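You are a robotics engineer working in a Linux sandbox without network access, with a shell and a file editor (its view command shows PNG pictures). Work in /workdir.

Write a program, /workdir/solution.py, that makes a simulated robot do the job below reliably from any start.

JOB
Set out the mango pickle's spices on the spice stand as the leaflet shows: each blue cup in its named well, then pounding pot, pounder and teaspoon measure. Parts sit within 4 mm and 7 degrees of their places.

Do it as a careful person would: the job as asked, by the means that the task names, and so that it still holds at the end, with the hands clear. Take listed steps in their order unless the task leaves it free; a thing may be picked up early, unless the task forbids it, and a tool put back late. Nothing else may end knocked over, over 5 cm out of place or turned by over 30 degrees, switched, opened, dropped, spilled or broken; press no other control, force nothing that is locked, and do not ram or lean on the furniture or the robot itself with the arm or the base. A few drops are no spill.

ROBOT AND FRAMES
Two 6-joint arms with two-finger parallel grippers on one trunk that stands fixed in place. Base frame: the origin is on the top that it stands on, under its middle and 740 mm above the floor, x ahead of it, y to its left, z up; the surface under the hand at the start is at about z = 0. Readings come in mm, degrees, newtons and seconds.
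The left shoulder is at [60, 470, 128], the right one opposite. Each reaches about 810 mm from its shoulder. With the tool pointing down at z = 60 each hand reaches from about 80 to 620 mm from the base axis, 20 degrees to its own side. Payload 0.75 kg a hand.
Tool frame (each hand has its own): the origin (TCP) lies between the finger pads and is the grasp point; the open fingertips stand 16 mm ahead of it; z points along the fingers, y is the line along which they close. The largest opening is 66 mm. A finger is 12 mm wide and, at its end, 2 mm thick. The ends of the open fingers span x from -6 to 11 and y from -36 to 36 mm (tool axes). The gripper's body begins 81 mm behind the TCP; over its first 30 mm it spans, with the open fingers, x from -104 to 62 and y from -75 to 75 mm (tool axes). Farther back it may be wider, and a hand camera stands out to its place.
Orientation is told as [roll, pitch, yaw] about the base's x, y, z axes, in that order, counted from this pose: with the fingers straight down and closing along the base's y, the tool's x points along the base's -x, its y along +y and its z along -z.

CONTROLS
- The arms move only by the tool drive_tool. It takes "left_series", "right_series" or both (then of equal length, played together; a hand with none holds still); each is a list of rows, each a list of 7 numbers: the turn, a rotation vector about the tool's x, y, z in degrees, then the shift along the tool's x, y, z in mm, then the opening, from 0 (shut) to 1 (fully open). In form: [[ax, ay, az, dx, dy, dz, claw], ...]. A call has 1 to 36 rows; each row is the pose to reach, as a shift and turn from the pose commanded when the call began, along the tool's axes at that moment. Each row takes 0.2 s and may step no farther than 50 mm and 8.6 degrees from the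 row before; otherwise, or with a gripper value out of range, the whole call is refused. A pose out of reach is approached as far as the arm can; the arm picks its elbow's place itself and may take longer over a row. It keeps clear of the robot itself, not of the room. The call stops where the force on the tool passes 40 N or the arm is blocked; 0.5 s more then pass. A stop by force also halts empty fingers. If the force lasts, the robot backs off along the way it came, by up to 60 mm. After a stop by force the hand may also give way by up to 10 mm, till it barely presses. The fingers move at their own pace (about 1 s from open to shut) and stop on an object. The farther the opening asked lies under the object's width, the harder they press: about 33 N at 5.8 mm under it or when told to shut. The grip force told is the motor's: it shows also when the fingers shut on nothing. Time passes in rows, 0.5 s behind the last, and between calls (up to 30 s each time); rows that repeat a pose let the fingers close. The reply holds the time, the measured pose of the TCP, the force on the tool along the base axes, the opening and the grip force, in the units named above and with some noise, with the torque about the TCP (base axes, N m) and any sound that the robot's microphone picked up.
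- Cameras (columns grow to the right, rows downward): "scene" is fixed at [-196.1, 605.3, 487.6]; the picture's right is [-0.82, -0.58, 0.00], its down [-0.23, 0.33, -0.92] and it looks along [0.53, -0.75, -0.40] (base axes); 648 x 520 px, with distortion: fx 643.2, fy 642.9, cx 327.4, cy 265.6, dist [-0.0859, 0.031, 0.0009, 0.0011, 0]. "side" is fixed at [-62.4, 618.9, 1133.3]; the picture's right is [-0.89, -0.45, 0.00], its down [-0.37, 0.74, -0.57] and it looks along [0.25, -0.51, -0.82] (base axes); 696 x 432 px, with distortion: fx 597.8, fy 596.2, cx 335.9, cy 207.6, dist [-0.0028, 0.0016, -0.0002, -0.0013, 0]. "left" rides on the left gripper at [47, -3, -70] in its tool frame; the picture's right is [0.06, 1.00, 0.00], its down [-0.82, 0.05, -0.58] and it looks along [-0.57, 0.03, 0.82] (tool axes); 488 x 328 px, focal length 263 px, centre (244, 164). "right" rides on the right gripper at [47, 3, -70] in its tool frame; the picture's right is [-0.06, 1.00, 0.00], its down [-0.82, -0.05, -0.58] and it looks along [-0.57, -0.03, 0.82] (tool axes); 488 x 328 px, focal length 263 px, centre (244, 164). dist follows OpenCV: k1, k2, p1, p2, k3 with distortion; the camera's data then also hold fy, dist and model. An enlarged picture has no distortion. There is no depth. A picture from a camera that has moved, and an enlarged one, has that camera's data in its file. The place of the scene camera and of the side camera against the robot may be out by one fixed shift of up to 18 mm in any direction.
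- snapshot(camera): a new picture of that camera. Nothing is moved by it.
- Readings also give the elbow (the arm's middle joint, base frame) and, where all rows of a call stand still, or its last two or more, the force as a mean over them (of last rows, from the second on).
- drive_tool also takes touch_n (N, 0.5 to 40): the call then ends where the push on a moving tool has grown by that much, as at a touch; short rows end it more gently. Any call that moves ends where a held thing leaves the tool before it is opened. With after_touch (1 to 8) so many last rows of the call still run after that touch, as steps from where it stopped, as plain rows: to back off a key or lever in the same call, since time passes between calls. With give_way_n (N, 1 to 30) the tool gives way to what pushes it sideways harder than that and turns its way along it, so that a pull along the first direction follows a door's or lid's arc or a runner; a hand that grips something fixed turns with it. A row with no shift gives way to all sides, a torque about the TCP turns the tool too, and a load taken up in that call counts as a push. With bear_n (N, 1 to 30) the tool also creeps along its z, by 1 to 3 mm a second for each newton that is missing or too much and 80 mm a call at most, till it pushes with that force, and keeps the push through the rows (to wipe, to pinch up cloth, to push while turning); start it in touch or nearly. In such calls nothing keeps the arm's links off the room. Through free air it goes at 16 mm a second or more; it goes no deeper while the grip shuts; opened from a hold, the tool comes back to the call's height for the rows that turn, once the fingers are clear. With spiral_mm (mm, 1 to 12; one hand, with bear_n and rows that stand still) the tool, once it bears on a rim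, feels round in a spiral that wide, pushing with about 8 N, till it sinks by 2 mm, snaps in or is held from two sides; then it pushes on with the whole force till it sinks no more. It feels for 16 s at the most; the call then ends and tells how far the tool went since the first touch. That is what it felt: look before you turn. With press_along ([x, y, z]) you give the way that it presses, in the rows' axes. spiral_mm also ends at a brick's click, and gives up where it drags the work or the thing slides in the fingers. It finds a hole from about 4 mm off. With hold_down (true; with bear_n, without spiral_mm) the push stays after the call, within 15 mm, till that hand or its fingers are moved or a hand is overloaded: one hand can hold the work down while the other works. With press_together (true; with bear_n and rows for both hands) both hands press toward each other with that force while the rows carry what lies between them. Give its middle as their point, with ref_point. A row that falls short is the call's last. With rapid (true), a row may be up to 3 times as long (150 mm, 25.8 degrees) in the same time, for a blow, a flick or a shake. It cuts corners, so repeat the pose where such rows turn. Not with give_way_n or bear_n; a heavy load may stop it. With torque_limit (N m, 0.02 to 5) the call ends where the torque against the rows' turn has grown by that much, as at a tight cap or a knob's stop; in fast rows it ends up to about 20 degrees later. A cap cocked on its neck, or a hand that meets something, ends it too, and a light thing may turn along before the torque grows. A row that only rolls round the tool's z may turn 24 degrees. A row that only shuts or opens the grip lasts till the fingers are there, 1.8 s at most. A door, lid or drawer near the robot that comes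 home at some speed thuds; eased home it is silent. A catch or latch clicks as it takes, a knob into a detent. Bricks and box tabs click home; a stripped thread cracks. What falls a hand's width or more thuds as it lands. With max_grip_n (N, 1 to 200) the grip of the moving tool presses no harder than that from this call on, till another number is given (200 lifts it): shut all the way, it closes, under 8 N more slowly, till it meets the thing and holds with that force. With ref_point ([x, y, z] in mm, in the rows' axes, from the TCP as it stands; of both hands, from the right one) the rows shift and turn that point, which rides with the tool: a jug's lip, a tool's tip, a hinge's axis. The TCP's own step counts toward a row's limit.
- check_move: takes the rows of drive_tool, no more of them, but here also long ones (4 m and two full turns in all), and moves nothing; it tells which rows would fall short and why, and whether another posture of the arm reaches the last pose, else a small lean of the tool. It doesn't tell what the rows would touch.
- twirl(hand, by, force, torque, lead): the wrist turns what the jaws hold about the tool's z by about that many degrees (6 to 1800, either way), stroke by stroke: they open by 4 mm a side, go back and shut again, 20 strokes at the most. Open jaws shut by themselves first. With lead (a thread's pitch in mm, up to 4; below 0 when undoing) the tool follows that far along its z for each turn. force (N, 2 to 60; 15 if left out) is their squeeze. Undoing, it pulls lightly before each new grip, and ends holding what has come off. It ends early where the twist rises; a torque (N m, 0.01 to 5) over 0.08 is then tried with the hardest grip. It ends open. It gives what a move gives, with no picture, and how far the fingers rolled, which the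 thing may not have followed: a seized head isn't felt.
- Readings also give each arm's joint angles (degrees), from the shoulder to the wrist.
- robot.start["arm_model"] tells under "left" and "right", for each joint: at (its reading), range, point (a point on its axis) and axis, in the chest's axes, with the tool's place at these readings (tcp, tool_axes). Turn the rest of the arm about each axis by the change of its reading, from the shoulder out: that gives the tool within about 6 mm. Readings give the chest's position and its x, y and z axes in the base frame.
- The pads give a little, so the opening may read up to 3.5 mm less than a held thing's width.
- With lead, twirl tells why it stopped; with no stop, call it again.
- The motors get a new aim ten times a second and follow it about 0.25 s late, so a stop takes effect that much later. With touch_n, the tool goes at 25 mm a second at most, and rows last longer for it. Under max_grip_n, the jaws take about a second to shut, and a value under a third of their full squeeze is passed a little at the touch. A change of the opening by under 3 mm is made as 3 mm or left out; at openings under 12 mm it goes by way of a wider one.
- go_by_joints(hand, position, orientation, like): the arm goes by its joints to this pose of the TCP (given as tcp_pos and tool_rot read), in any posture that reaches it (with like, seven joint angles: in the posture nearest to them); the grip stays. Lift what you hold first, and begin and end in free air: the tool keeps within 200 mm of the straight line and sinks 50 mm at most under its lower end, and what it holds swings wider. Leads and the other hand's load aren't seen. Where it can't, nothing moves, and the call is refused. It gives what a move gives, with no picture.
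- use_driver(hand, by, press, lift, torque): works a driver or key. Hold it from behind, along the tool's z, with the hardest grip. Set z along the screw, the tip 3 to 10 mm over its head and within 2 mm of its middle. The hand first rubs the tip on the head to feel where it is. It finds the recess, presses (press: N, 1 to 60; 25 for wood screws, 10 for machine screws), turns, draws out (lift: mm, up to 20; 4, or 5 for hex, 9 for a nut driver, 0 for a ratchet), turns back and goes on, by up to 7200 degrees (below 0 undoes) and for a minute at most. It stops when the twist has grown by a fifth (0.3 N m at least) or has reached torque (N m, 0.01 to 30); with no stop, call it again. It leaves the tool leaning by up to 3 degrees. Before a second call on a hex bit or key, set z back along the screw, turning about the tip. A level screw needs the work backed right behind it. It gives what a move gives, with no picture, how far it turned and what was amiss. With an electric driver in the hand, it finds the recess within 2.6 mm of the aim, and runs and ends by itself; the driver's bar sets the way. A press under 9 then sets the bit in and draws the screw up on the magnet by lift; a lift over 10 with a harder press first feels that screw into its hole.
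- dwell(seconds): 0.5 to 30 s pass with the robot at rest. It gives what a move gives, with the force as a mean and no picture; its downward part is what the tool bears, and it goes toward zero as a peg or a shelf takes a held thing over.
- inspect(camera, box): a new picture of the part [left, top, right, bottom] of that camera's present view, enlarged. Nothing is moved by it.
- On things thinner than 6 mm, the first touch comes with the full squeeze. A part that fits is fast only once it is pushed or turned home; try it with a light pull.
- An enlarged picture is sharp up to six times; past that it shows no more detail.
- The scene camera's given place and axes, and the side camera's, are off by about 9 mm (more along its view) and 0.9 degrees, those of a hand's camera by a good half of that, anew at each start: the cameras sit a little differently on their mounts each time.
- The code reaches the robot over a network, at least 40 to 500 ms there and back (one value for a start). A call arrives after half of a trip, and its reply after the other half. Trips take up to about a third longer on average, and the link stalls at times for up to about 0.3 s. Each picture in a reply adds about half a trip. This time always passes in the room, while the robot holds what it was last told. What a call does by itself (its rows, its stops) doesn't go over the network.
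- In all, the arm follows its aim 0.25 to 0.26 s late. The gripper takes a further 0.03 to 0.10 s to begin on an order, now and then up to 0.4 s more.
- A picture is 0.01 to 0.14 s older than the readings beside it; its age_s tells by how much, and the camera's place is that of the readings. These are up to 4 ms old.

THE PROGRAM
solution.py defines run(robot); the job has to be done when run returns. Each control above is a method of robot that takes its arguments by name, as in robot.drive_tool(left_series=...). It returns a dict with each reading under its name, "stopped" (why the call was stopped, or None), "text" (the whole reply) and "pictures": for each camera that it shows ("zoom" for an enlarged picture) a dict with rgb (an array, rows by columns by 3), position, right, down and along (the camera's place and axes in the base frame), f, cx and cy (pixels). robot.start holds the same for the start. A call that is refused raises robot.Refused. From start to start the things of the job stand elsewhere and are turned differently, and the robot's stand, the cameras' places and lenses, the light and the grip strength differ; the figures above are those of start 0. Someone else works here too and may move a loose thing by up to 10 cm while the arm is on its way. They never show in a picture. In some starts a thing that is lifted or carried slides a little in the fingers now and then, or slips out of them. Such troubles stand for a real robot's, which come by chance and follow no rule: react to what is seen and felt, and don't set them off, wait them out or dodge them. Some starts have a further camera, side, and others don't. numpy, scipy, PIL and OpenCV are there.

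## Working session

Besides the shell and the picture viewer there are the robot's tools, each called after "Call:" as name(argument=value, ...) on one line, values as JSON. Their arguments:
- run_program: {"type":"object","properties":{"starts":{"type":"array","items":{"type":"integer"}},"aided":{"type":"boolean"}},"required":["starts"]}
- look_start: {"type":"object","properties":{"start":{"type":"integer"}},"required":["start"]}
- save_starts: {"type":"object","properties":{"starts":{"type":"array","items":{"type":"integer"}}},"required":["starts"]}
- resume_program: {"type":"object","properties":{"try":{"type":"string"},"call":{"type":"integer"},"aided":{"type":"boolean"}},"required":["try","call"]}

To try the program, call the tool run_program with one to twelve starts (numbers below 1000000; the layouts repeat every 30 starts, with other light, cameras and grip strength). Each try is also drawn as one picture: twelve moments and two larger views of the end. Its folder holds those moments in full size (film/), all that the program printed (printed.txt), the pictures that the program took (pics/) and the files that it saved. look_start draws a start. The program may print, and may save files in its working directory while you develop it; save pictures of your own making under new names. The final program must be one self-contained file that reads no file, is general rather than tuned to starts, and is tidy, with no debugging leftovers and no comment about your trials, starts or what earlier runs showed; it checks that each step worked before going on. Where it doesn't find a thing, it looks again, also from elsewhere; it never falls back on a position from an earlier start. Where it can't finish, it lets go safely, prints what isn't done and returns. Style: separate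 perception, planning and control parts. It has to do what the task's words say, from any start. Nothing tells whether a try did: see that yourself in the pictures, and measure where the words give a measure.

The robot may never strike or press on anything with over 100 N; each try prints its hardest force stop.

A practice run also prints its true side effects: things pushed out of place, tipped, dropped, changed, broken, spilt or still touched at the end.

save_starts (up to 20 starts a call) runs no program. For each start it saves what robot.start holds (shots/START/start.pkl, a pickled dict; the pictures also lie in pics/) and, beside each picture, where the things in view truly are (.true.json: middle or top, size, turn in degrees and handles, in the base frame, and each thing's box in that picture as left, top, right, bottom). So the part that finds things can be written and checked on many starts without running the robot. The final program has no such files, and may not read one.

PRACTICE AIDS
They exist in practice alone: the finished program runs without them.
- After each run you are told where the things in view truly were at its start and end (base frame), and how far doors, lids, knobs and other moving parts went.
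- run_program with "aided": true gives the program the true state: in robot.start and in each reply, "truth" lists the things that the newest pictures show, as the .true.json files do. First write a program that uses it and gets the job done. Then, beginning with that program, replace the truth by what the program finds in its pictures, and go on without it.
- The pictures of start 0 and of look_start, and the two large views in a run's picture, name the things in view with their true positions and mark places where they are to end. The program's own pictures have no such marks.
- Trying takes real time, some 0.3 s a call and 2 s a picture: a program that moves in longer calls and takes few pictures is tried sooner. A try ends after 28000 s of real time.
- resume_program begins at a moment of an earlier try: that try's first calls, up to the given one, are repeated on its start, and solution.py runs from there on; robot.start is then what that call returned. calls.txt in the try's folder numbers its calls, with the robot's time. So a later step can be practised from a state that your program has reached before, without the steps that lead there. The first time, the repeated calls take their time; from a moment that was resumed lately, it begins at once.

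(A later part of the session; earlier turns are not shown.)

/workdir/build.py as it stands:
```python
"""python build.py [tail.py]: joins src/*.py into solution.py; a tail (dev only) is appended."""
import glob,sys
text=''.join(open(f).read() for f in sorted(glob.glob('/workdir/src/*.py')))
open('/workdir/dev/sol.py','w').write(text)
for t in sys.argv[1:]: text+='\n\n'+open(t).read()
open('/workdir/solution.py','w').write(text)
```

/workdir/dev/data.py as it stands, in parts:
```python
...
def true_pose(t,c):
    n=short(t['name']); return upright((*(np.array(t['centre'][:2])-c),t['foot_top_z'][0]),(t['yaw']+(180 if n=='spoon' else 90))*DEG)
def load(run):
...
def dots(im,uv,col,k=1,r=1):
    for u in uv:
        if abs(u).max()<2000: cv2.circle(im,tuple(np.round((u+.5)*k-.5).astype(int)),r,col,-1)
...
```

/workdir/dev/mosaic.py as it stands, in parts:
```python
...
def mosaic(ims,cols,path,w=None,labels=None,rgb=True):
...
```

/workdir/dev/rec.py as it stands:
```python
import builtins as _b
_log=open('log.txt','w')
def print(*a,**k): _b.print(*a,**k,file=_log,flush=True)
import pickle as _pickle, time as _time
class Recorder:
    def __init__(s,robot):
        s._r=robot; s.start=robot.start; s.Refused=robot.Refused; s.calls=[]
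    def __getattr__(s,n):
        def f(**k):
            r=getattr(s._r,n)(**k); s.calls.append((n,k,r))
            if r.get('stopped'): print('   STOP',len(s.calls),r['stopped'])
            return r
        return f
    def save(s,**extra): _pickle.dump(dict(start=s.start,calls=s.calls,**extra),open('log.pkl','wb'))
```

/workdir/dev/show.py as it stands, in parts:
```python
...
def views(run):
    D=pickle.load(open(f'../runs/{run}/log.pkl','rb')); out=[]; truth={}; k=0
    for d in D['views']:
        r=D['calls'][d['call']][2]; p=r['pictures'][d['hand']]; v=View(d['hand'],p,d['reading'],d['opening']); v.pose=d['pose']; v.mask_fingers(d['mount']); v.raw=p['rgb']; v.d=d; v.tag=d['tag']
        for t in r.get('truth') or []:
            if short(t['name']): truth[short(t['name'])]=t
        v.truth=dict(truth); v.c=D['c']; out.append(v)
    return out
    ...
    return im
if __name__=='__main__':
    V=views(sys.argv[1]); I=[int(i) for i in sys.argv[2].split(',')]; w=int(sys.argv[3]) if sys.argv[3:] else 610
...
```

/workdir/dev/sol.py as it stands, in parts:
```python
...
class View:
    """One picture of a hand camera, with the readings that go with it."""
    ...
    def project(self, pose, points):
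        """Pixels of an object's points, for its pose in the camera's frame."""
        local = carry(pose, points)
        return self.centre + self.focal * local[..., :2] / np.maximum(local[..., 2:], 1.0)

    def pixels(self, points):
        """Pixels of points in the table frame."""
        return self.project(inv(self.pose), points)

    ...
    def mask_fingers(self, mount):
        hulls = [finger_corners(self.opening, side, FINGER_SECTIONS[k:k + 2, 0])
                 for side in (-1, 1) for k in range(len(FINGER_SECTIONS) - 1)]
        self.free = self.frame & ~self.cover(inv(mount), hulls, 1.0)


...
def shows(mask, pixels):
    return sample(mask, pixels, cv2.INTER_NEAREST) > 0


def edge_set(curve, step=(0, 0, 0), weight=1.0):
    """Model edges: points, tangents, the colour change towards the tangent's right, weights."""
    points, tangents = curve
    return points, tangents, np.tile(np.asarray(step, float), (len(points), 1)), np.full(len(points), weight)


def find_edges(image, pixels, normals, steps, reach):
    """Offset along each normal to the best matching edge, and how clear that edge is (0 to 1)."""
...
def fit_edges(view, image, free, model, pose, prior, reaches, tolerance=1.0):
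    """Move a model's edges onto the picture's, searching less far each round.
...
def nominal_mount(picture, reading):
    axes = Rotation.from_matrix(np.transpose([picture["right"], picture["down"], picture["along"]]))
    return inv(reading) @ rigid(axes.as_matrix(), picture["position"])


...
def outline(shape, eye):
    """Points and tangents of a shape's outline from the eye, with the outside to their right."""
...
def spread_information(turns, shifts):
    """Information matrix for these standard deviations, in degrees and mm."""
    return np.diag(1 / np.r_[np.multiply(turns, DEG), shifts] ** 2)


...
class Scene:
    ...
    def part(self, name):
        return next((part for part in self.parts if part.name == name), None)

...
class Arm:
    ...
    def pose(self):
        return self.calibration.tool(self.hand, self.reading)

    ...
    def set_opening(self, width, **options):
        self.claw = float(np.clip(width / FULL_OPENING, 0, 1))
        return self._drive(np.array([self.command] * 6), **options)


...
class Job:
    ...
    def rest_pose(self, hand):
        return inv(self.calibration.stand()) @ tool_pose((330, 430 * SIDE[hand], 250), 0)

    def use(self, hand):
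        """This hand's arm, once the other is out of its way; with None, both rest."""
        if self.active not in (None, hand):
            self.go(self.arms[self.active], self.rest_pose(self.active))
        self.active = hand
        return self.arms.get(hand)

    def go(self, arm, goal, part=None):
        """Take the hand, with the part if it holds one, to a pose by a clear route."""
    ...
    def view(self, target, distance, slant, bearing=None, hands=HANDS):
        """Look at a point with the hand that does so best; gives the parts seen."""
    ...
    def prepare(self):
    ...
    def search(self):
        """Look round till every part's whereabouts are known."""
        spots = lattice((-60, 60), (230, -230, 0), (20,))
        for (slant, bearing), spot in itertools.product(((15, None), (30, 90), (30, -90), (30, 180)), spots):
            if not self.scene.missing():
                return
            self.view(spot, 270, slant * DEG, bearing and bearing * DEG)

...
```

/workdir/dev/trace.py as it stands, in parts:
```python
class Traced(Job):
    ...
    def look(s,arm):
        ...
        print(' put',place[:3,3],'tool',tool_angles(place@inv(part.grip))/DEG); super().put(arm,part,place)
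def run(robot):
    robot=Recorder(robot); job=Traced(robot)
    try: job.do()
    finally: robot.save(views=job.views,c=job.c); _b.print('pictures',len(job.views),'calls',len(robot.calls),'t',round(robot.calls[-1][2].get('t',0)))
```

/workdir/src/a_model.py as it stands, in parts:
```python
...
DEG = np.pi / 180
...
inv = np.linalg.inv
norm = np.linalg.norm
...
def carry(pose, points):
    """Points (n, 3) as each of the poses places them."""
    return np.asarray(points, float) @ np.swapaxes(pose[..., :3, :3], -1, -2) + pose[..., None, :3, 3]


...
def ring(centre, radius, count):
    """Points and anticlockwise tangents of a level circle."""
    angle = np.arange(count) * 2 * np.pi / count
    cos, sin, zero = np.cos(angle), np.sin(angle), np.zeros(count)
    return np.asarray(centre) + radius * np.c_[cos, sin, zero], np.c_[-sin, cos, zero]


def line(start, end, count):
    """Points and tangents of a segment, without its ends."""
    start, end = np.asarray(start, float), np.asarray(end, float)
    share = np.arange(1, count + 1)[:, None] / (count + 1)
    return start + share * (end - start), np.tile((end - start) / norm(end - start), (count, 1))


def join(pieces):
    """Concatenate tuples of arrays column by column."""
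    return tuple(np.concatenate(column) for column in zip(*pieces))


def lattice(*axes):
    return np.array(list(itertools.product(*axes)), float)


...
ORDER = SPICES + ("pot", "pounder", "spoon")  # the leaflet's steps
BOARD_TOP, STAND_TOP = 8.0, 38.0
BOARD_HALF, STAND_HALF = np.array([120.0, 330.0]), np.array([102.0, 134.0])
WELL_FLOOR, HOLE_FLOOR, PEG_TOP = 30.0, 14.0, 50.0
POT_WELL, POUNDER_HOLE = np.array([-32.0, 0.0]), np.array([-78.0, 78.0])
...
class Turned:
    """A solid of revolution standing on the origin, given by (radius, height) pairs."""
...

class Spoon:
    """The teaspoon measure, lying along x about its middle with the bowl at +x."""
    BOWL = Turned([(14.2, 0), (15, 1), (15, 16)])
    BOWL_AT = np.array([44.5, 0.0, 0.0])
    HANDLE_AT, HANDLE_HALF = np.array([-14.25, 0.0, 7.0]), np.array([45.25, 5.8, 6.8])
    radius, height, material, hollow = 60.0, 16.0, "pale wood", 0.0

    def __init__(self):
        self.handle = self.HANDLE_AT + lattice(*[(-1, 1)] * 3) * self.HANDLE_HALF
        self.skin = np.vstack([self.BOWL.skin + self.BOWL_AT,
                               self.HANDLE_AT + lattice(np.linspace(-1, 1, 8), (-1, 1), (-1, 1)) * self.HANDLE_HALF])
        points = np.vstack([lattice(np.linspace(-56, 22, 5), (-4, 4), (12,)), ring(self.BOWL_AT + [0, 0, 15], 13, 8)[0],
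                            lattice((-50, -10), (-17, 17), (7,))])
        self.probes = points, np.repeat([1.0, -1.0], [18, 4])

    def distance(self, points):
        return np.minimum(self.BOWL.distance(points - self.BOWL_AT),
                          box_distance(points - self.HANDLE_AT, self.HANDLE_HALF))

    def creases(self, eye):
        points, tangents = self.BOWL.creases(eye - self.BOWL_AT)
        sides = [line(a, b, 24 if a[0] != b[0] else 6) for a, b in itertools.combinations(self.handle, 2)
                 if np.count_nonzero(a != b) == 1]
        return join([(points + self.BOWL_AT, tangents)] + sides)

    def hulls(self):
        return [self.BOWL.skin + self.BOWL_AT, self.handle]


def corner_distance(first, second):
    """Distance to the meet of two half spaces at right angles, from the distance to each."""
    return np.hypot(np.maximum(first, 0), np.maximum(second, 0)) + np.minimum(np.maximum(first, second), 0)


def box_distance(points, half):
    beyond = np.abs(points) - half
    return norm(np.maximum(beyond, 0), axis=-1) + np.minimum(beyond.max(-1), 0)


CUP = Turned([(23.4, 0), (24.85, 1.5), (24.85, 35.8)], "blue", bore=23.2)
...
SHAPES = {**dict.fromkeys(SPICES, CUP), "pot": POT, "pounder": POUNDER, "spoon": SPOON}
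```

```bash
cd /workdir/dev && python show.py 013_start0 95,96,97,98,99,103,108,109,110,92,93,94; grep -n -B4 -A14 STOP ../runs/013_start3/log.txt | cut -c1-170; grep -n -B4 -A8 STOP ../runs/013_start26/log.txt | cut -c1-170
```

```text
16- 13 c35 r pick reg 0/0.0 n8 w66.1 S [-103.4 -255.6 6.2] yaw -94.0 lean 0.0 lab 0.0 | err [-0.4 -0.6 -1.9] z 8.0 yaw -94 tilt 0
17- 14 c37 r pick reg 0/0.0 n8 w66.1 S [-103.4 -256.0 6.5] yaw -94.0 lean 0.0 lab 0.0 | err [-0.4 -1.0 -1.6] z 8.0 yaw -94 tilt 0
18- held 49.0 15.1
19- put [-22.0 95.5 30. ] tool [ 40. -20. 0.]
20: STOP 40 stopped in row 7 (right hand): the held thing left the tool; the commanded pose is now the measured one
21-turmeric the arm was stopped: stopped in row 7 (right hand): the held thing left the tool; the commanded pose is now the measured one
22- 15 c44 r read_label reg 0/0.0 n8 w66.1 S [ -93.7 -227.3 7.2] yaw -180.0 lean 0.2 lab 119.0 | err [-0.6 -0.3 -0.9] z 8.0 yaw -79 tilt 0
23-turmeric the cup is no longer where it was
24- 16 c49 r read_label reg 4/0.6 n8 w66.1 S [ -85.8 -281.9 5.7] yaw -85.5 lean 0.4 lab 0.5 | err [-0.7 -0.9 -2.4] z 8.0 yaw -86 tilt 0
25-turmeric the cup is no longer where it was
26- pick right turmeric tool [84.6 19.8 0.4]
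27- 17 c53 r pick reg 0/0.0 n8 w66.1 S [ -85.0 -281.7 6.1] yaw -85.5 lean 0.0 lab 0.5 | err [-0.0 -0.7 -2.0] z 8.0 yaw -86 tilt 0
28- 18 c55 r pick reg 0/0.0 n8 w66.1 S [ -85.4 -282.1 6.3] yaw -85.5 lean 0.0 lab 0.5 | err [-0.4 -1.1 -1.8] z 8.0 yaw -86 tilt 0
29- held 48.6 18.1
30- put [-22.0 95.5 30. ] tool [170. 20. 0.]
31- 19 c60 r align reg 54/0.8 n8 w48.6 S [-23.1 97.2 54.1] yaw -0.1 lean 0.9 pad [-0.3 -0.1 -0.1] | err [ 0.2 0.1 -3.0] z 57.0 yaw -1 tilt 0
32- 20 c66 r align reg 54/0.8 n8 w48.6 S [-22.0 94.7 42.0] yaw 0.1 lean 0.6 pad [-0.3 -0.1 -0.0] | err [ 0.1 -0.1 -3.1] z 45.0 yaw 0 tilt 1
33- 21 c72 r align reg 53/0.8 n8 w48.6 S [-21.5 95.9 42.4] yaw 0.1 lean 0.3 pad [-0.3 -0.1 -0.0] | err [ 0.5 -0.0 -2.7] z 45.0 yaw 0 tilt 1
34- 22 c74 r put reg 49/0.8 n8 w48.6 S [-23.1 94.2 27.3] yaw -0.0 lean 0.9 pad [-0.4 -0.1 0.0] | err [ 0.2 0.3 -2.8] z 30.0 yaw 0 tilt 1
71- 54 c167 l pick reg 10/0.9 n8 w66.0 S [-47.9 281.3 6.0] yaw 52.0 lean 0.0 lab 2.0 | err [ 0.1 0.3 -2.1] z 8.0 yaw 52 tilt 0
72- 55 c170 l pick reg 8/0.9 n8 w66.0 S [-48.2 281.4 6.2] yaw 52.5 lean 0.0 lab 1.5 | err [-0.2 0.4 -1.9] z 8.0 yaw 52 tilt 0
73- held 49.2 16.0
74- put [64. 0. 30.] tool [-90. 0. 0.]
75: STOP 173 stopped in row 4 (left hand): the held thing left the tool; the commanded pose is now the measured one
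76-hing the arm was stopped: stopped in row 4 (left hand): the held thing left the tool; the commanded pose is now the measured one
77- 56 c177 l read_label reg 0/0.0 n8 w66.0 S [-48.9 281.2 6.1] yaw 51.5 lean 0.0 lab 2.5 | err [ 0.1 0.2 -2.0] z 8.0 yaw 52 tilt 0
78- 57 c179 l read_label reg 0/0.0 n8 w66.0 S [-48.7 281.1 5.9] yaw 51.5 lean 0.0 lab 1.5 | err [ 0.3 0.1 -2.2] z 8.0 yaw 52 tilt 0
79- pick left hing tool [-38.5 0. 0. ]
80- 58 c183 l pick reg 10/0.9 n8 w66.0 S [-49.0 281.7 6.0] yaw 51.5 lean 0.0 lab 1.5 | err [ 0.0 0.7 -2.1] z 8.0 yaw 52 tilt 0
81- 59 c185 l pick reg 8/1.0 n8 w66.0 S [-48.9 281.6 6.2 ] yaw 52.0 lean 0.0 lab 1.0 | err [ 0.1 0.6 -1.9 ] z 8.0 yaw 52 tilt 0
82- held 49.2 15.2
83- put [64. 0. 30.] tool [-90. 0. 0.]
```

View /workdir/view/a.jpg

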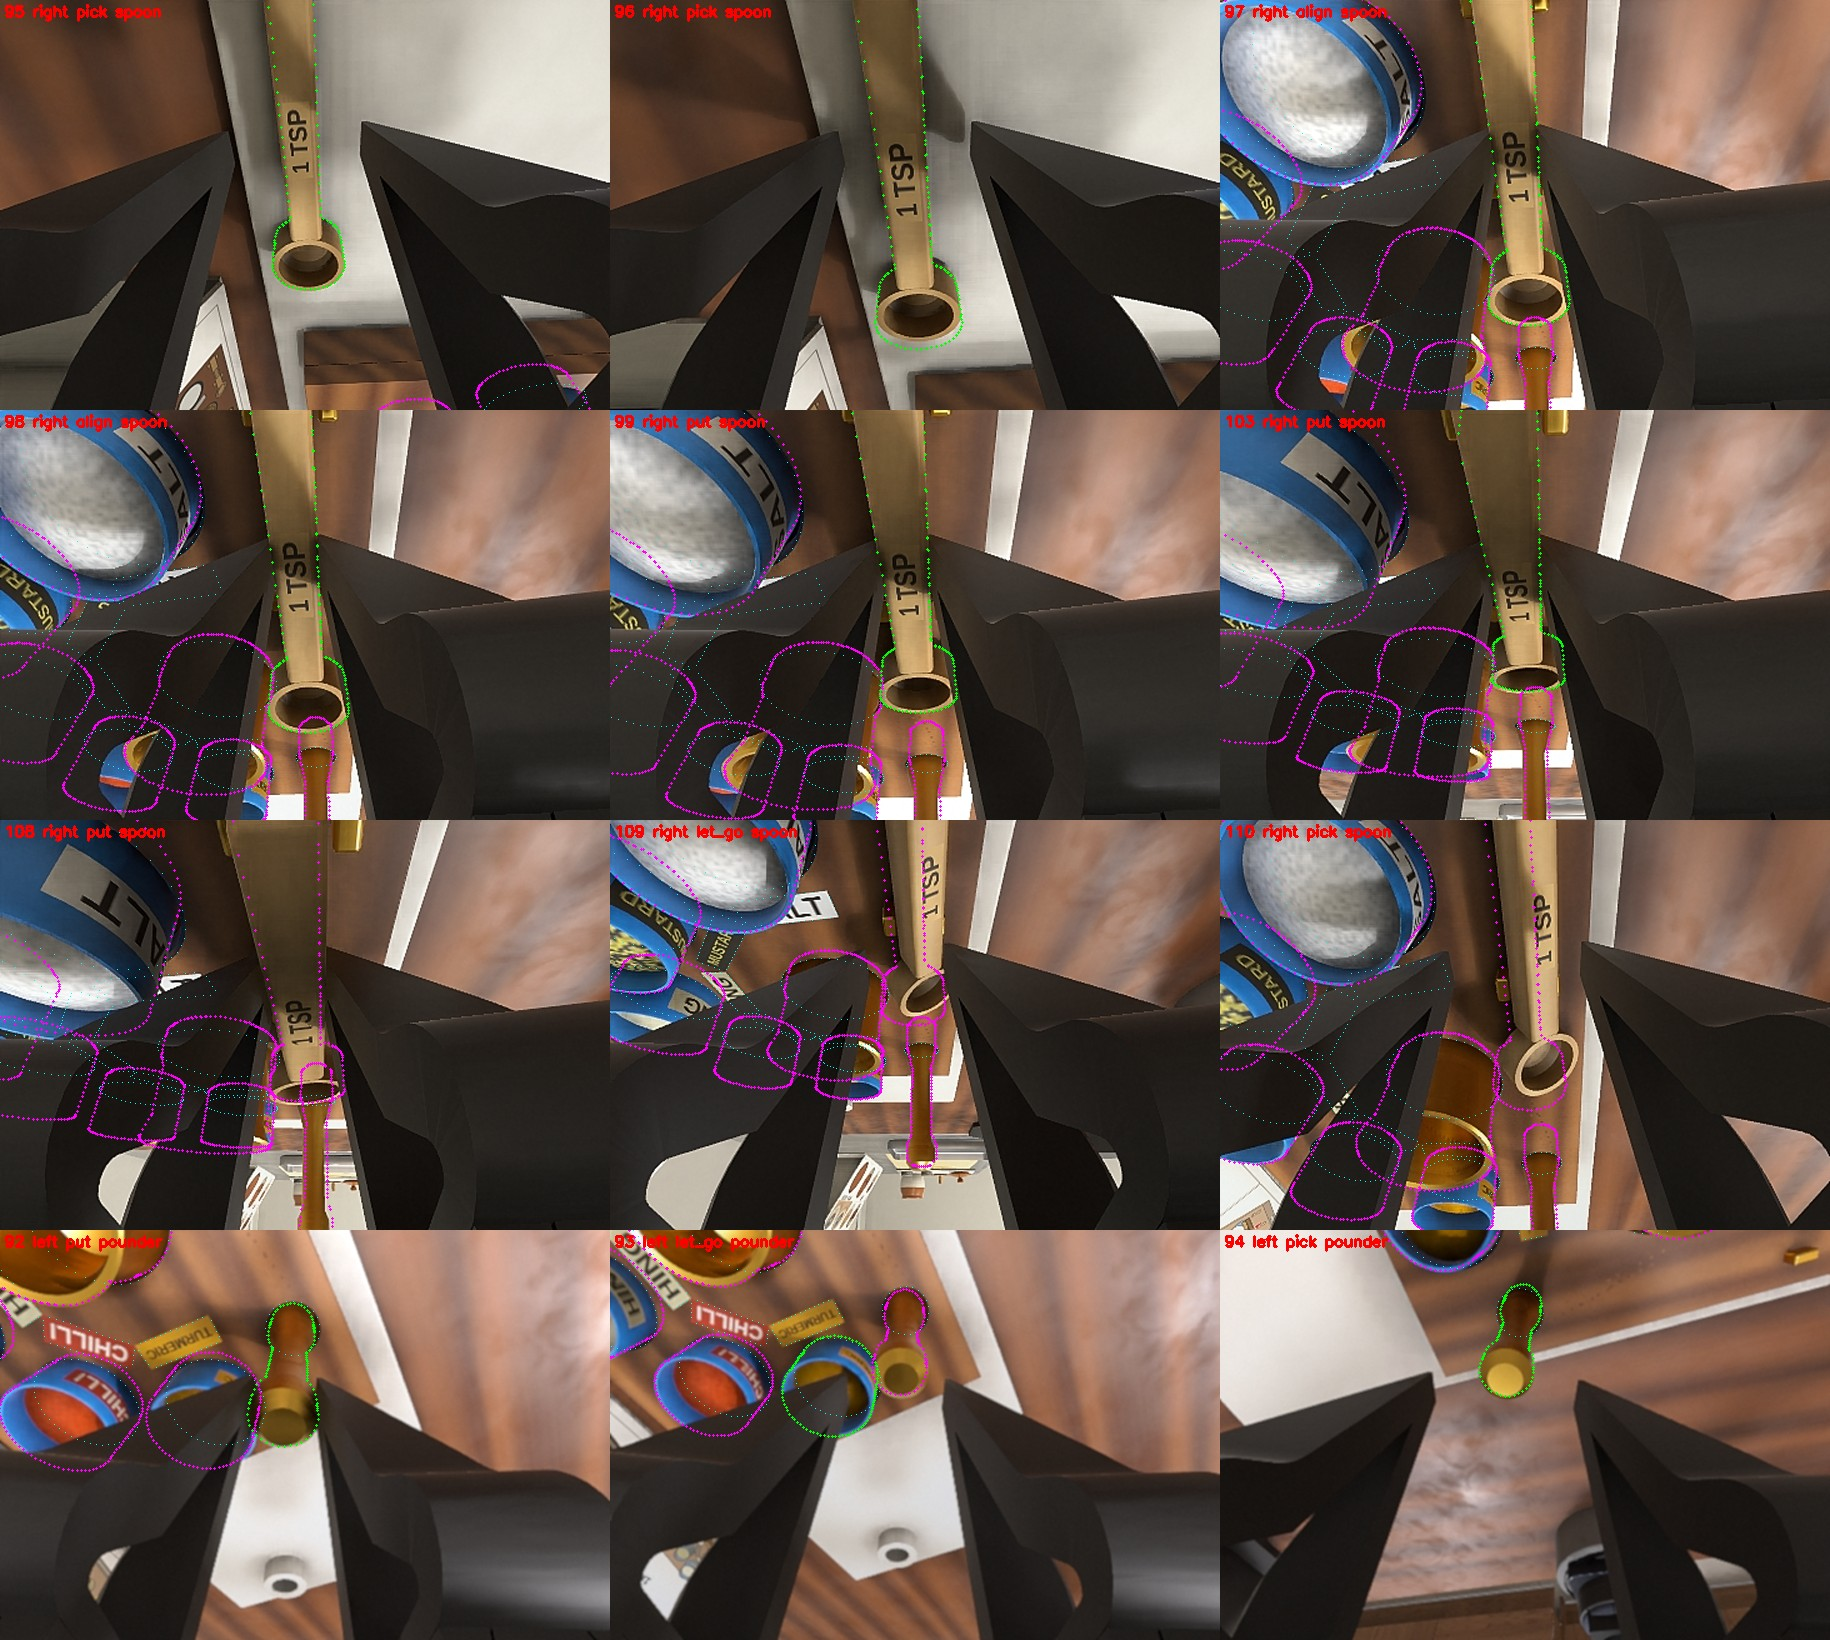

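```bash
cd /workdir && python - <<'E'
import sys; sys.path.insert(0,'dev'); from ed import *
sub('src/a_model.py','BOARD_TOP, STAND_TOP = 8.0, 38.0','BOARD_TOP, STAND_TOP = 8.0, 40.0','30.0, 14.0, 50.0','30.0, 18.0, 50.0')
open('dev/rec.py','a').write("np.set_printoptions(linewidth=200,formatter={'float_kind':lambda x:'%.1f'%x})\n")
open('dev/e6.py','w').write('''
def run(robot):
    robot=Recorder(robot); job=Traced(robot); Z=[]
    try:
        job.prepare(); job.search()
        for name,V in(('spoon',[(170,12,None),(170,45,180),(170,45,-90),(170,45,90),(170,60,-135),(170,60,150)]),('pounder',[(190,50,150),(170,15,None)]),('pot',[(170,55,-90)])):
            job.now=name
            for d,s,b in V:
                p=job.scene.part(name); n=len(job.views); job.view(p.middle,d,s*DEG,b and b*DEG)
                if len(job.views)==n: continue
                v=job.views[-1]; pic=robot.calls[-1][2]['pictures'][v['hand']]; w=View(v['hand'],pic,v['reading'],66); w.pose=v['pose']
                uv=w.pixels(carry(p.pose,p.shape.skin)); box=np.r_[np.maximum(uv.min(0)-8,0),np.minimum(uv.max(0)+8,[488,328])].astype(int).tolist()
                r=robot.inspect(camera=v['hand'],box=box); z=r['pictures']['zoom']
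                print(box,{k:(x.shape if k=='rgb' else x) for k,x in z.items()},pic['along'],pic['position'])
                Z.append((len(job.views)-1,z))
        a=job.use('right'); a.set_opening(12); job.go(a,job.rest_pose('right')); job.look(a); a.set_opening(22); job.look(a); a.set_opening(40); job.look(a)
    finally: robot.save(views=job.views,c=job.c,Z=Z)
''')
E
python build.py dev/rec.py dev/trace.py dev/e6.py
```

```text
(no output)
```

Call:
run_program(starts=[8,0], aided=true)

```text
start 8: the program ran to its end; ended at 130 s after 66 calls; force stops 0; side effects: none; picture: runs/014_start8/film.png
truly, at the start (base frame, mm): turmeric cup middle [120.0, -204.0, 26.0], turned -33.0 degrees; chilli cup middle [146.0, -314.0, 26.0], turned 5.0 degrees; hing cup middle [338.0, 281.0, 26.0], turned -75.0 degrees; mustard cup middle [287.0, 198.0, 26.0], turned 84.0 degrees; salt cup middle [209.0, 182.0, 26.0], turned -112.0 degrees; brass pounding pot middle [210.0, -233.0, 33.0], turned -9.0 degrees; brass pounder middle [270.0, 268.0, 61.0], turned -90.0 degrees; teaspoon measure middle [292.0, -316.0, 16.0], turned -17.0 degrees; spice stand leaflet middle [495.0, 37.0, 133.0], turned -89.0 degrees
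truly, at the end (base frame, mm): turmeric cup middle [120.0, -204.0, 26.0], turned -33.0 degrees; chilli cup middle [146.0, -314.0, 26.0], turned 5.0 degrees; hing cup middle [338.0, 281.0, 26.0], turned -75.0 degrees; mustard cup middle [287.0, 198.0, 26.0], turned 84.0 degrees; salt cup middle [209.0, 182.0, 26.0], turned -112.0 degrees; brass pounding pot middle [210.0, -233.0, 33.0], turned -9.0 degrees; brass pounder middle [270.0, 268.0, 61.0], turned -90.0 degrees; teaspoon measure middle [292.0, -316.0, 16.0], turned -17.0 degrees

start 0: the program ran to its end; ended at 125 s after 66 calls; force stops 0; side effects: none; picture: runs/014_start0/film.png
truly, at the start (base frame, mm): turmeric cup middle [303.0, -247.0, 26.0], turned 90.0 degrees; chilli cup middle [335.0, -359.0, 26.0], turned -101.0 degrees; hing cup middle [272.0, 235.0, 26.0], turned -101.0 degrees; mustard cup middle [378.0, 138.0, 26.0], turned -19.0 degrees; salt cup middle [275.0, 119.0, 26.0], turned -153.0 degrees; brass pounding pot middle [237.0, -355.0, 33.0], turned -33.0 degrees; brass pounder middle [370.0, 218.0, 61.0], turned -90.0 degrees; teaspoon measure middle [426.0, -311.0, 16.0], turned -90.0 degrees; spice stand middle [330.0, -67.0, 29.0], turned -90.0 degrees; spice work board middle [330.0, -67.0, 14.0], turned -90.0 degrees; spice stand leaflet middle [579.0, -35.0, 133.0], turned -93.0 degrees
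truly, at the end (base frame, mm): turmeric cup middle [303.0, -247.0, 26.0], turned 90.0 degrees; chilli cup middle [335.0, -359.0, 26.0], turned -101.0 degrees; hing cup middle [272.0, 235.0, 26.0], turned -101.0 degrees; mustard cup middle [378.0, 138.0, 26.0], turned -19.0 degrees; salt cup middle [275.0, 119.0, 26.0], turned -153.0 degrees; brass pounding pot middle [237.0, -355.0, 33.0], turned -33.0 degrees; brass pounder middle [370.0, 218.0, 61.0], turned -90.0 degrees; teaspoon measure middle [426.0, -311.0, 16.0], turned -90.0 degrees; spice stand middle [330.0, -67.0, 29.0], turned -90.0 degrees; spice work board middle [330.0, -67.0, 14.0], turned -90.0 degrees
```

```bash
cd /workdir/dev && cut -c1-330 ../runs/014_start8/log.txt | tail -22; cat > z1.py <<'E'
from show import *
ims=[]
for run in('014_start8','014_start0'):
    V=views(run); D=pickle.load(open(f'../runs/{run}/log.pkl','rb'))
    for i,z in D['Z']:
        v=V[i]; pic=D['calls'][v.d['call']][2]['pictures'][v.hand]
        if run=='014_start0' and v.d['name']!='spoon': continue
        w=View(v.hand,z,v.reading,66); w.pose=v.pose@inv(nominal_mount(pic,v.reading))@nominal_mount(z,v.reading)
        n=v.d['name']; p=[a[1] for a in v.d['after'] if a[0]==n][0]; im=z['rgb'].copy()
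        dots(im,w.pixels(carry(p,outline(SHAPES[n],(inv(p)@w.pose)[:3,3])[0])),(255,0,255),1,1)
        k=460/max(im.shape); im=cv2.resize(im,None,fx=k,fy=k,interpolation=cv2.INTER_AREA); c=np.zeros((460,460,3),np.uint8); c[:im.shape[0],:im.shape[1]]=im[:460,:460]; ims.append(c)
for v in views('014_start8')[-3:-2]:
    im=v.raw.copy(); im[v.free==0]//=2; im[v.free==0,0]+=80; c=np.zeros((488,488,3),np.uint8); c[:328]=im; ims.append(c)
mosaic(ims,4,'../view/a.jpg',460)
E
python z1.py
```

```text
 10 c27 l prepare    reg 41/1.00 n8 w66.1 
 11 c30 r run        reg 0/0.00 n8 w66.1 S [62.9 -299.9 9.6] yaw 163.1 lean 0.0 | err [0.9 -0.9 1.6] z 8.0 yaw 163 tilt 0
[160, 1, 315, 192] {'position': array([273.5, -291.8, 176.4]), 'right': array([0.8, 0.6, -0.1]), 'down': array([0.6, -0.7, 0.4]), 'along': array([0.2, -0.4, -0.9]), 'f': 451.2, 'cx': 255.2, 'cy': 279.9, 'age_s': 0.032, 'rgb': (328, 488, 3)} [0.2 -0.4 -0.9] [273.6 -291.8 176.5]
 12 c33 r run        reg 0/0.00 n8 w66.1 S [63.3 -299.6 9.5] yaw 163.0 lean 0.0 | err [1.3 -0.6 1.5] z 8.0 yaw 163 tilt 0
[195, 66, 312, 237] {'position': array([201.3, -334.0, 155.9]), 'right': array([-0.1, 1.0, -0.0]), 'down': array([0.8, 0.1, 0.5]), 'along': array([0.5, 0.1, -0.8]), 'f': 504.0, 'cx': 225.8, 'cy': 188.0, 'age_s': 0.046, 'rgb': (328, 488, 3)} [0.5 0.1 -0.8] [201.3 -334.0 155.9]
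 13 c36 r run        reg 124/0.86 n8 w66.1 S [60.4 -300.1 10.0] yaw 161.1 lean 0.0 | err [-1.6 -1.1 2.0] z 8.0 yaw 163 tilt 0
[137, 127, 341, 210] {'position': array([292.3, -435.1, 133.7]), 'right': array([-1.0, 0.0, 0.1]), 'down': array([0.1, 0.7, 0.7]), 'along': array([-0.0, 0.7, -0.7]), 'f': 628.5, 'cx': 256.0, 'cy': 153.2, 'age_s': 0.041, 'rgb': (328, 488, 3)} [-0.0 0.7 -0.7] [292.4 -435.1 133.7]
 14 c40 r run        reg 0/0.00 n8 w66.1 S [61.0 -301.1 9.0] yaw 163.9 lean 0.0 | err [-1.0 -2.1 1.0] z 8.0 yaw 163 tilt 0
[142, 129, 347, 195] {'position': array([314.2, -224.3, 154.8]), 'right': array([1.0, -0.2, -0.0]), 'down': array([-0.2, -0.8, 0.6]), 'along': array([-0.2, -0.6, -0.8]), 'f': 625.5, 'cx': 242.8, 'cy': 168.8, 'age_s': 0.02, 'rgb': (328, 488, 3)} [-0.2 -0.6 -0.8] [314.1 -224.4 154.7]
 15 c44 r run        reg 12/0.96 n8 w66.1 S [60.2 -301.5 11.2] yaw 162.1 lean 0.0 | err [-1.8 -2.5 3.2] z 8.0 yaw 163 tilt 0
[155, 110, 351, 203] {'position': array([203.3, -420.8, 112.7]), 'right': array([-0.7, 0.7, 0.0]), 'down': array([0.4, 0.4, 0.8]), 'along': array([0.5, 0.6, -0.6]), 'f': 654.2, 'cx': 221.6, 'cy': 182.7, 'age_s': 0.013, 'rgb': (328, 488, 3)} [0.5 0.6 -0.6] [203.3 -420.8 112.8]
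 16 c47 r run        reg 0/0.00 n8 w66.1 S [61.4 -300.8 9.2] yaw 163.3 lean 0.0 | err [-0.6 -1.8 1.2] z 8.0 yaw 163 tilt 0
[171, 72, 295, 225] {'position': array([206.8, -244.8, 137.0]), 'right': array([0.7, 0.7, -0.0]), 'down': array([0.5, -0.5, 0.7]), 'along': array([0.5, -0.5, -0.7]), 'f': 563.3, 'cx': 267.6, 'cy': 197.2, 'age_s': 0.017, 'rgb': (328, 488, 3)} [0.5 -0.5 -0.7] [206.7 -244.8 137.0]
 17 c51 l run        reg 4/1.00 n8 w66.1 S [40.8 285.7 9.0] yaw -0.0 lean 0.0 | err [0.8 0.7 1.0] z 8.0 yaw 0 tilt 0
[218, 103, 266, 240] {'position': array([162.3, 332.6, 182.8]), 'right': array([0.4, 0.9, 0.0]), 'down': array([0.6, -0.3, 0.7]), 'along': array([0.6, -0.3, -0.7]), 'f': 629.0, 'cx': 248.8, 'cy': 146.0, 'age_s': 0.032, 'rgb': (328, 488, 3)} [0.6 -0.3 -0.7] [162.3 332.6 182.9]
 18 c54 l run        reg 0/0.00 n8 w66.1 S [40.7 285.6 8.8] yaw -0.0 lean 0.0 | err [0.7 0.6 0.8] z 8.0 yaw 0 tilt 0
[217, 126, 274, 217] {'position': array([234.5, 289.5, 212.2]), 'right': array([0.4, 0.9, 0.1]), 'down': array([0.9, -0.4, 0.2]), 'along': array([0.3, -0.0, -1.0]), 'f': 947.0, 'cx': 238.6, 'cy': 137.0, 'age_s': 0.028, 'rgb': (328, 488, 3)} [0.3 -0.0 -1.0] [234.4 289.5 212.2]
 19 c58 r run        reg 202/0.83 n8 w66.1 S [-21.0 -214.6 6.6] yaw -0.0 lean 0.0 | err [-1.0 1.4 -1.4] z 8.0 yaw 81 tilt 0
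[185, 102, 295, 228] {'position': array([256.2, -363.0, 125.6]), 'right': array([-0.9, -0.3, 0.0]), 'down': array([-0.1, 0.5, 0.8]), 'along': array([-0.3, 0.8, -0.6]), 'f': 684.0, 'cx': 254.4, 'cy': 161.4, 'age_s': 0.041, 'rgb': (328, 488, 3)} [-0.3 0.8 -0.6] [256.3 -363.0 125.7]
 20 c62 r run        reg 0/0.00 n8 w11.5 - [-21.0 -214.6 6.6] yaw -0.0 lean 0.0 | err [-1.0 1.4 -1.4] z 8.0 yaw 81 tilt 0
 21 c64 r run        reg 0/0.00 n8 w21.6 - [-21.0 -214.6 6.6] yaw -0.0 lean 0.0 | err [-1.0 1.4 -1.4] z 8.0 yaw 81 tilt 0
 22 c66 r run        reg 0/0.00 n8 w39.5 - [-21.0 -214.6 6.6] yaw -0.0 lean 0.0 | err [-1.0 1.4 -1.4] z 8.0 yaw 81 tilt 0
```

View /workdir/view/a.jpg

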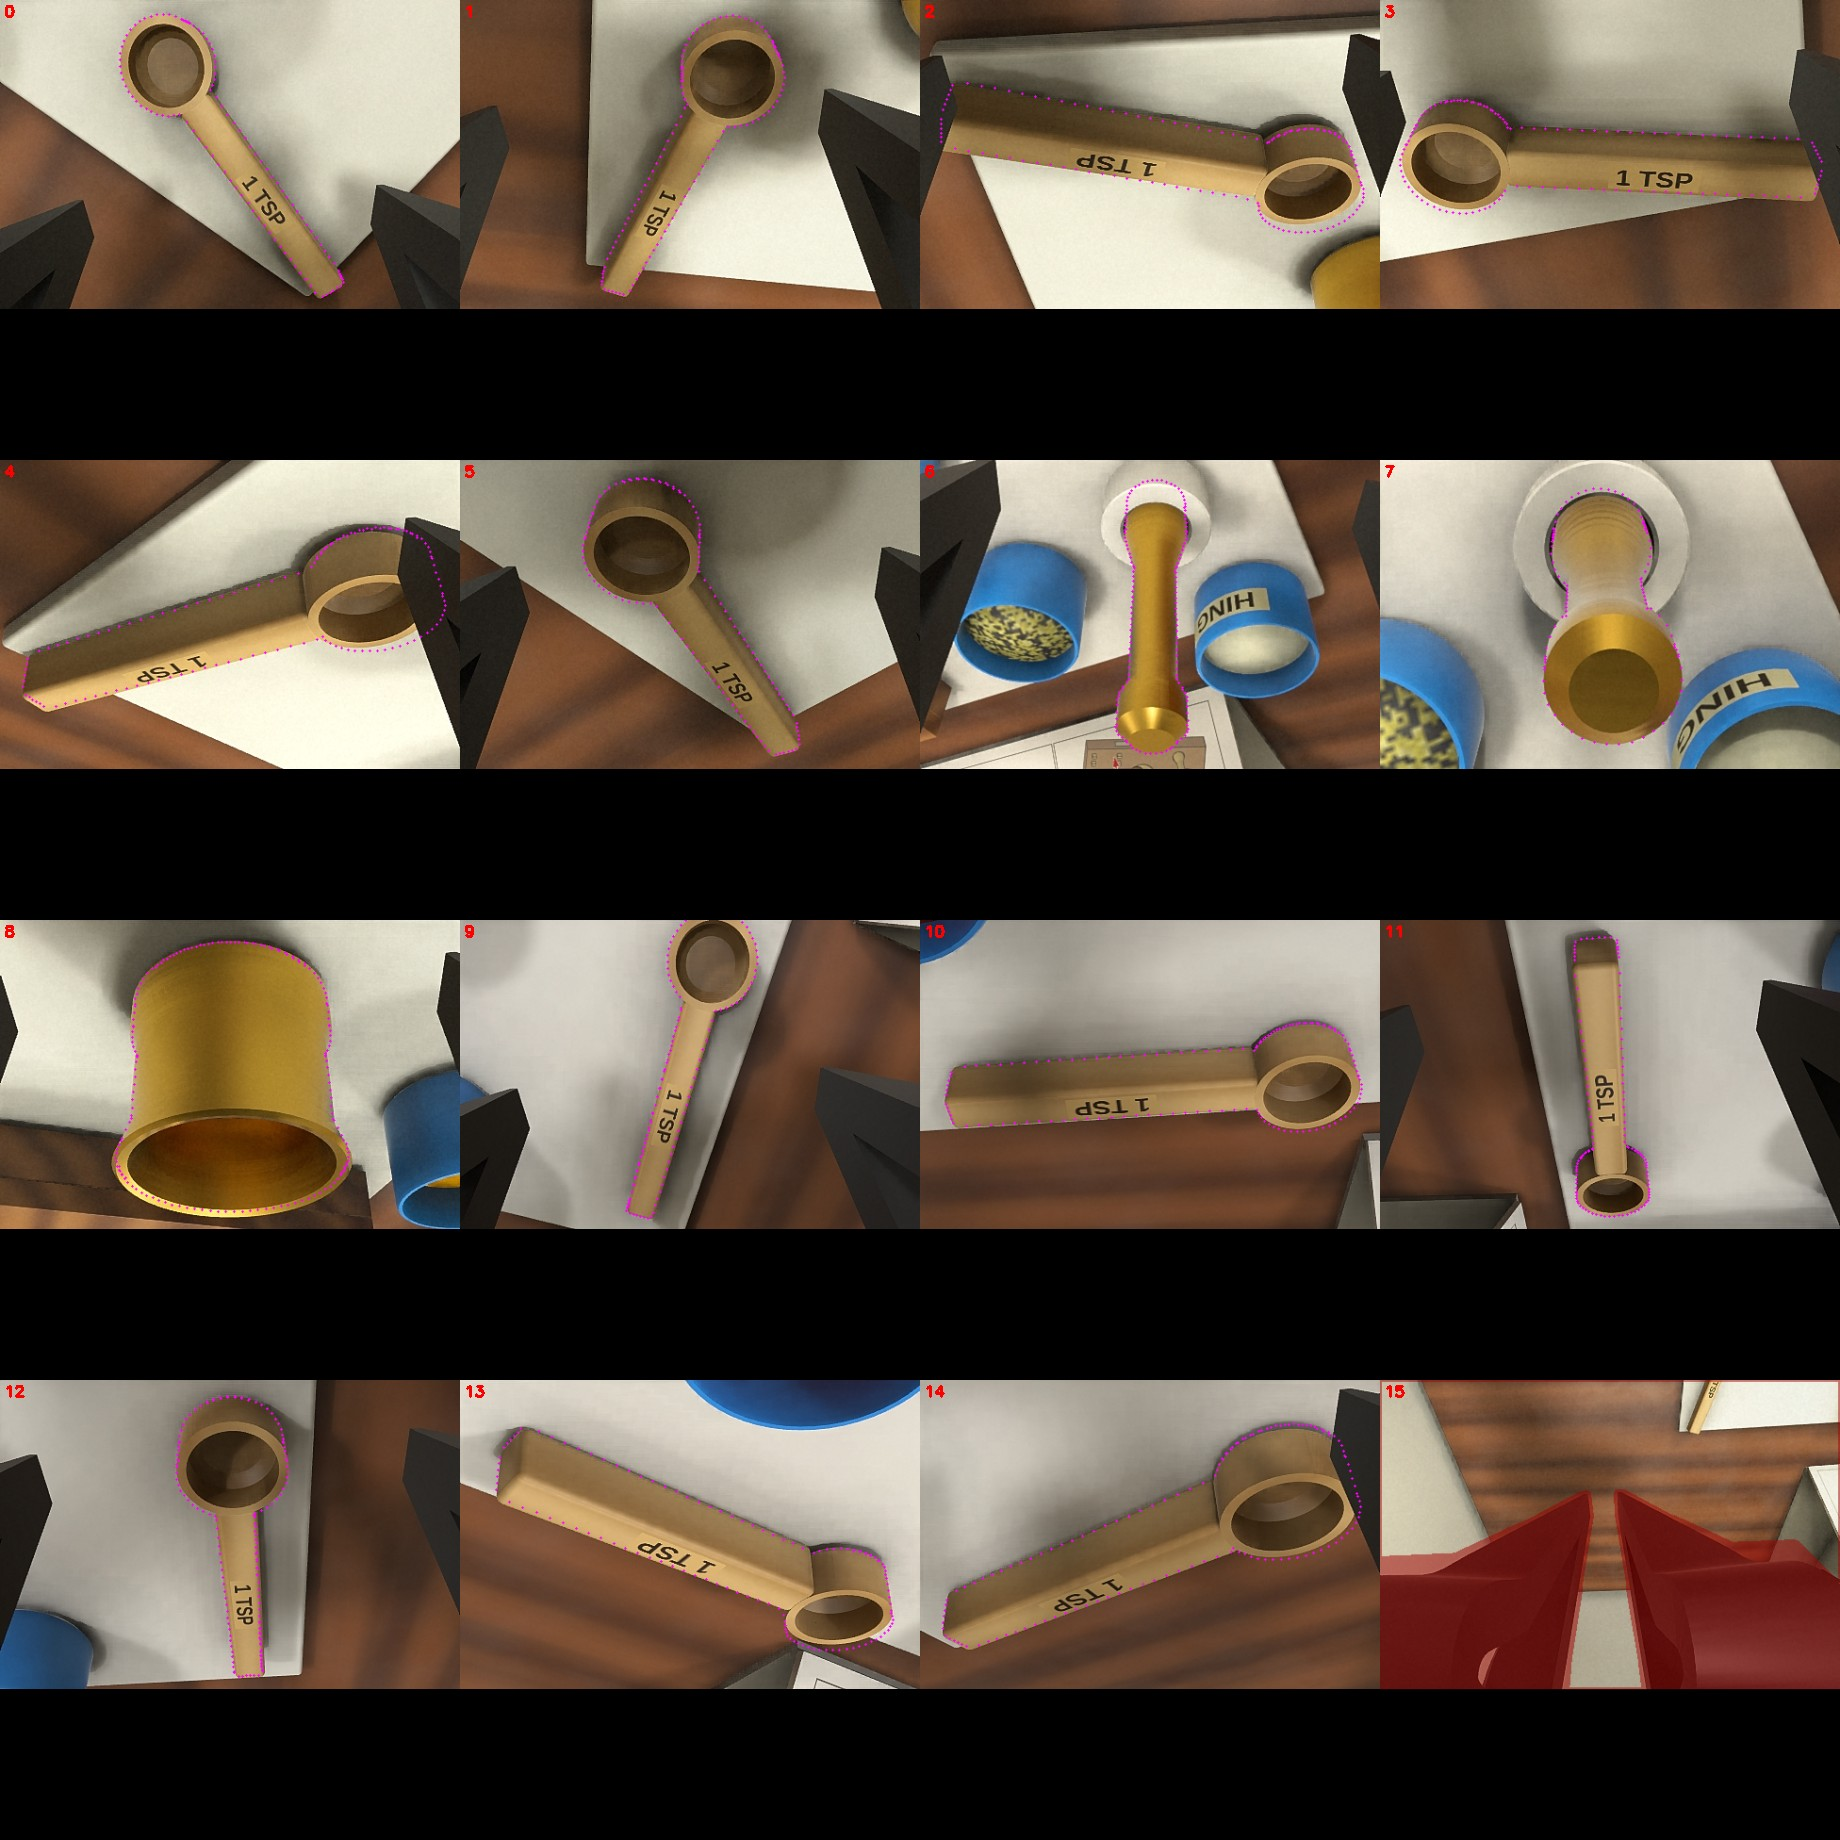

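```bash
cd /workdir && python - <<'E'
import sys; sys.path.insert(0,'dev'); from ed import *
cut('src/a_model.py','class Spoon:','def corner_distance','''class Spoon:
    """The teaspoon measure, lying along x about its middle with the bowl at +x."""
    BOWL = Turned([(14.2, 0), (15, 1), (15, 14)], bore=12.3)
    BOWL_AT = np.array([44.5, 0.0, 0.0])
    HANDLE_AT, HANDLE_HALF, ROUNDING = np.array([-14.0, 0.0, 8.0]), np.array([45.5, 6.0, 8.0]), 2.0
    radius, height, material, hollow = 60.0, 16.0, "pale wood", 0.0

    def __init__(self):
        self.handle = self.HANDLE_AT + lattice(*[(-1, 1)] * 3) * self.HANDLE_HALF
        self.skin = np.vstack([self.BOWL.skin + self.BOWL_AT,
                               self.HANDLE_AT + lattice(np.linspace(-1, 1, 8), (-1, 1), (-1, 1)) * self.HANDLE_HALF])
        points = np.vstack([lattice(np.linspace(-56, 22, 5), (-4, 4), (14,)), ring(self.BOWL_AT + [0, 0, 13], 13, 8)[0],
                            lattice((-50, -10), (-17, 17), (7,))])
        self.probes = points, np.repeat([1.0, -1.0], [18, 4])

    def distance(self, points):
        return np.minimum(self.BOWL.distance(points - self.BOWL_AT),
                          box_distance(points - self.HANDLE_AT, self.HANDLE_HALF - self.ROUNDING) - self.ROUNDING)

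    def creases(self, eye):
        points, tangents = self.BOWL.creases(eye - self.BOWL_AT)
        pieces = [(points + self.BOWL_AT, tangents)]
        core = self.HANDLE_AT + lattice(*[(-1, 1)] * 3) * (self.HANDLE_HALF - self.ROUNDING)
        for start, end in itertools.combinations(core, 2):
            if np.count_nonzero(start != end) == 1:
                across = np.cross(end - start, eye - start)
                across *= self.ROUNDING / (norm(across) + 1e-9)
                pieces += [line(start + k * across, end + k * across, 24 if start[0] != end[0] else 6) for k in (-1, 1)]
        return join(pieces)

    def mouth(self):
        points, tangents = self.BOWL.mouth()
        return points + self.BOWL_AT, tangents

    def hulls(self):
        return [self.BOWL.skin + self.BOWL_AT, self.handle]


''')
E
python build.py; cd dev; cat > z2.py <<'E'
from show import *
import sol
def data(name):
    out=[]
    for run in('014_start8','014_start0'):
        V=views(run); D=pickle.load(open(f'../runs/{run}/log.pkl','rb'))
        for i,z in D['Z']:
            v=V[i]
            if v.d['name']!=name: continue
            w=View(v.hand,z,v.reading,66); w.pose=v.pose; w.mask_fingers(v.d['mount']); w.raw=z['rgb']; w.true=true_pose(v.truth[name],v.c); out.append(w)
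    return out
def score(shape,W,sunk=-1,draw=False):
    tot=0; ims=[]
    for w in W:
        st=inv(w.pose)@getattr(w,'fit',w.true); prior=(inv(w.pose)@w.true,spread_information((.2,.2,.5 if isinstance(shape,Spoon) else .01),(1,1,.5)))
        def ed(eye):
            E=[edge_set(outline(shape,eye))]
            if isinstance(shape,Spoon): p,t=shape.mouth(); E.append(edge_set((p,-t),(-1,-1,-1)))
            c=join(E); return tuple(x[c[0][:,2]>sunk] for x in c)
        f=fit_edges(w,w.rgb,w.free,ed,st,prior,(6,4,3,2) if not hasattr(w,'fit') else (3,2,2),1.0)
        if draw: w.fit=w.pose@f.pose
        P,T,S,_=ed(inv(f.pose)[:3,3]); px=w.project(f.pose,P); N=(w.project(f.pose,P+.1*T)-px)[:,::-1]*[-1,1]; N/=norm(N,axis=1,keepdims=True); ok=shows(w.free,px)
        o,c=find_edges(w.rgb,px[ok],N[ok],S[ok],3); tot+=np.mean((c>0)*np.exp(-o**2/1.5))
        if draw: im=w.raw.copy(); im=cv2.resize(im,None,fx=1.25,fy=1.25); dots(im,px,(255,0,255),1.25,0); ims.append(im); print(((w.pose@f.pose)-w.true)[:3,3],end=' ')
    if draw: mosaic(ims,3,'../view/a.jpg')
    return tot/len(W)
def mk(p):
    class S(Spoon):
        BOWL=Turned([(p[0]-.8,0),(p[0],1),(p[0],p[1])],bore=p[2]); BOWL_AT=np.array([p[3],0,0]); HANDLE_AT=np.array([(p[4]+31.5)/2,0,p[6]/2]); HANDLE_HALF=np.array([(31.5-p[4])/2,p[5],p[6]/2]); ROUNDING=p[7]
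    return S()
def opt(mk,p,W,sunk=-1):
    p=np.array(p,float); score(mk(p),W,sunk,True); best=score(mk(p),W,sunk); print(best)
    for step in(.5,.25,.25,.12):
        for i in range(len(p)):
            for s in(1,-1):
                while True:
                    q=p.copy(); q[i]+=s*step; c=score(mk(q),W,sunk)
                    if c>best+.0005: best,p=c,q
                    else: break
        print(best,p)
    score(mk(p),W,sunk,True)
if __name__=='__main__': opt(mk,[15,14,12.3,44.5,-59.5,6,16,2],data('spoon'))
E
python z2.py
```

```text
[ 0.79 -0.77  2.35] [ 0.91 -0.88  2.11] [-0.44 -2.32  2.08] [ 0.11 -1.59  0.79] [ 0.73 -0.1   0.41] [-0.73 -1.59  0.65] [-0.9  -2.32  2.52] [ 0.05 -1.87  1.13] [-0.56 -0.39  1.43] [-0.77 -1.64  0.86] [ 0.58 -1.5   0.43] [-1.42 -1.48  1.67] 0.5663246053867085
0.7375982252012925 [ 15.   15.5  12.3  44.5 -59.    6.   16.    1.5]
0.7732630822445068 [ 15.    15.75  12.3   44.   -59.     6.    15.75   1.25]
0.7969460667338167 [ 14.75  16.    12.3   43.75 -58.75   6.    15.75   1.25]
0.7969460667338167 [ 14.75  16.    12.3   43.75 -58.75   6.    15.75   1.25]
[ 0.58 -0.43  3.3 ] [-0.43 -0.91  2.95] [-1.82  0.87 -1.09] [-0.72 -1.12  1.51] [ 1.82  1.3  -0.79] [-2.09 -0.72  2.09] [-0.91 -1.62  3.35] [-2.38 -1.84  3.81] [-0.56 -1.89  1.12] [-0.52 -0.09  2.9 ] [-1.51 -3.21  2.87] [-2.52 -1.    2.41] 
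```

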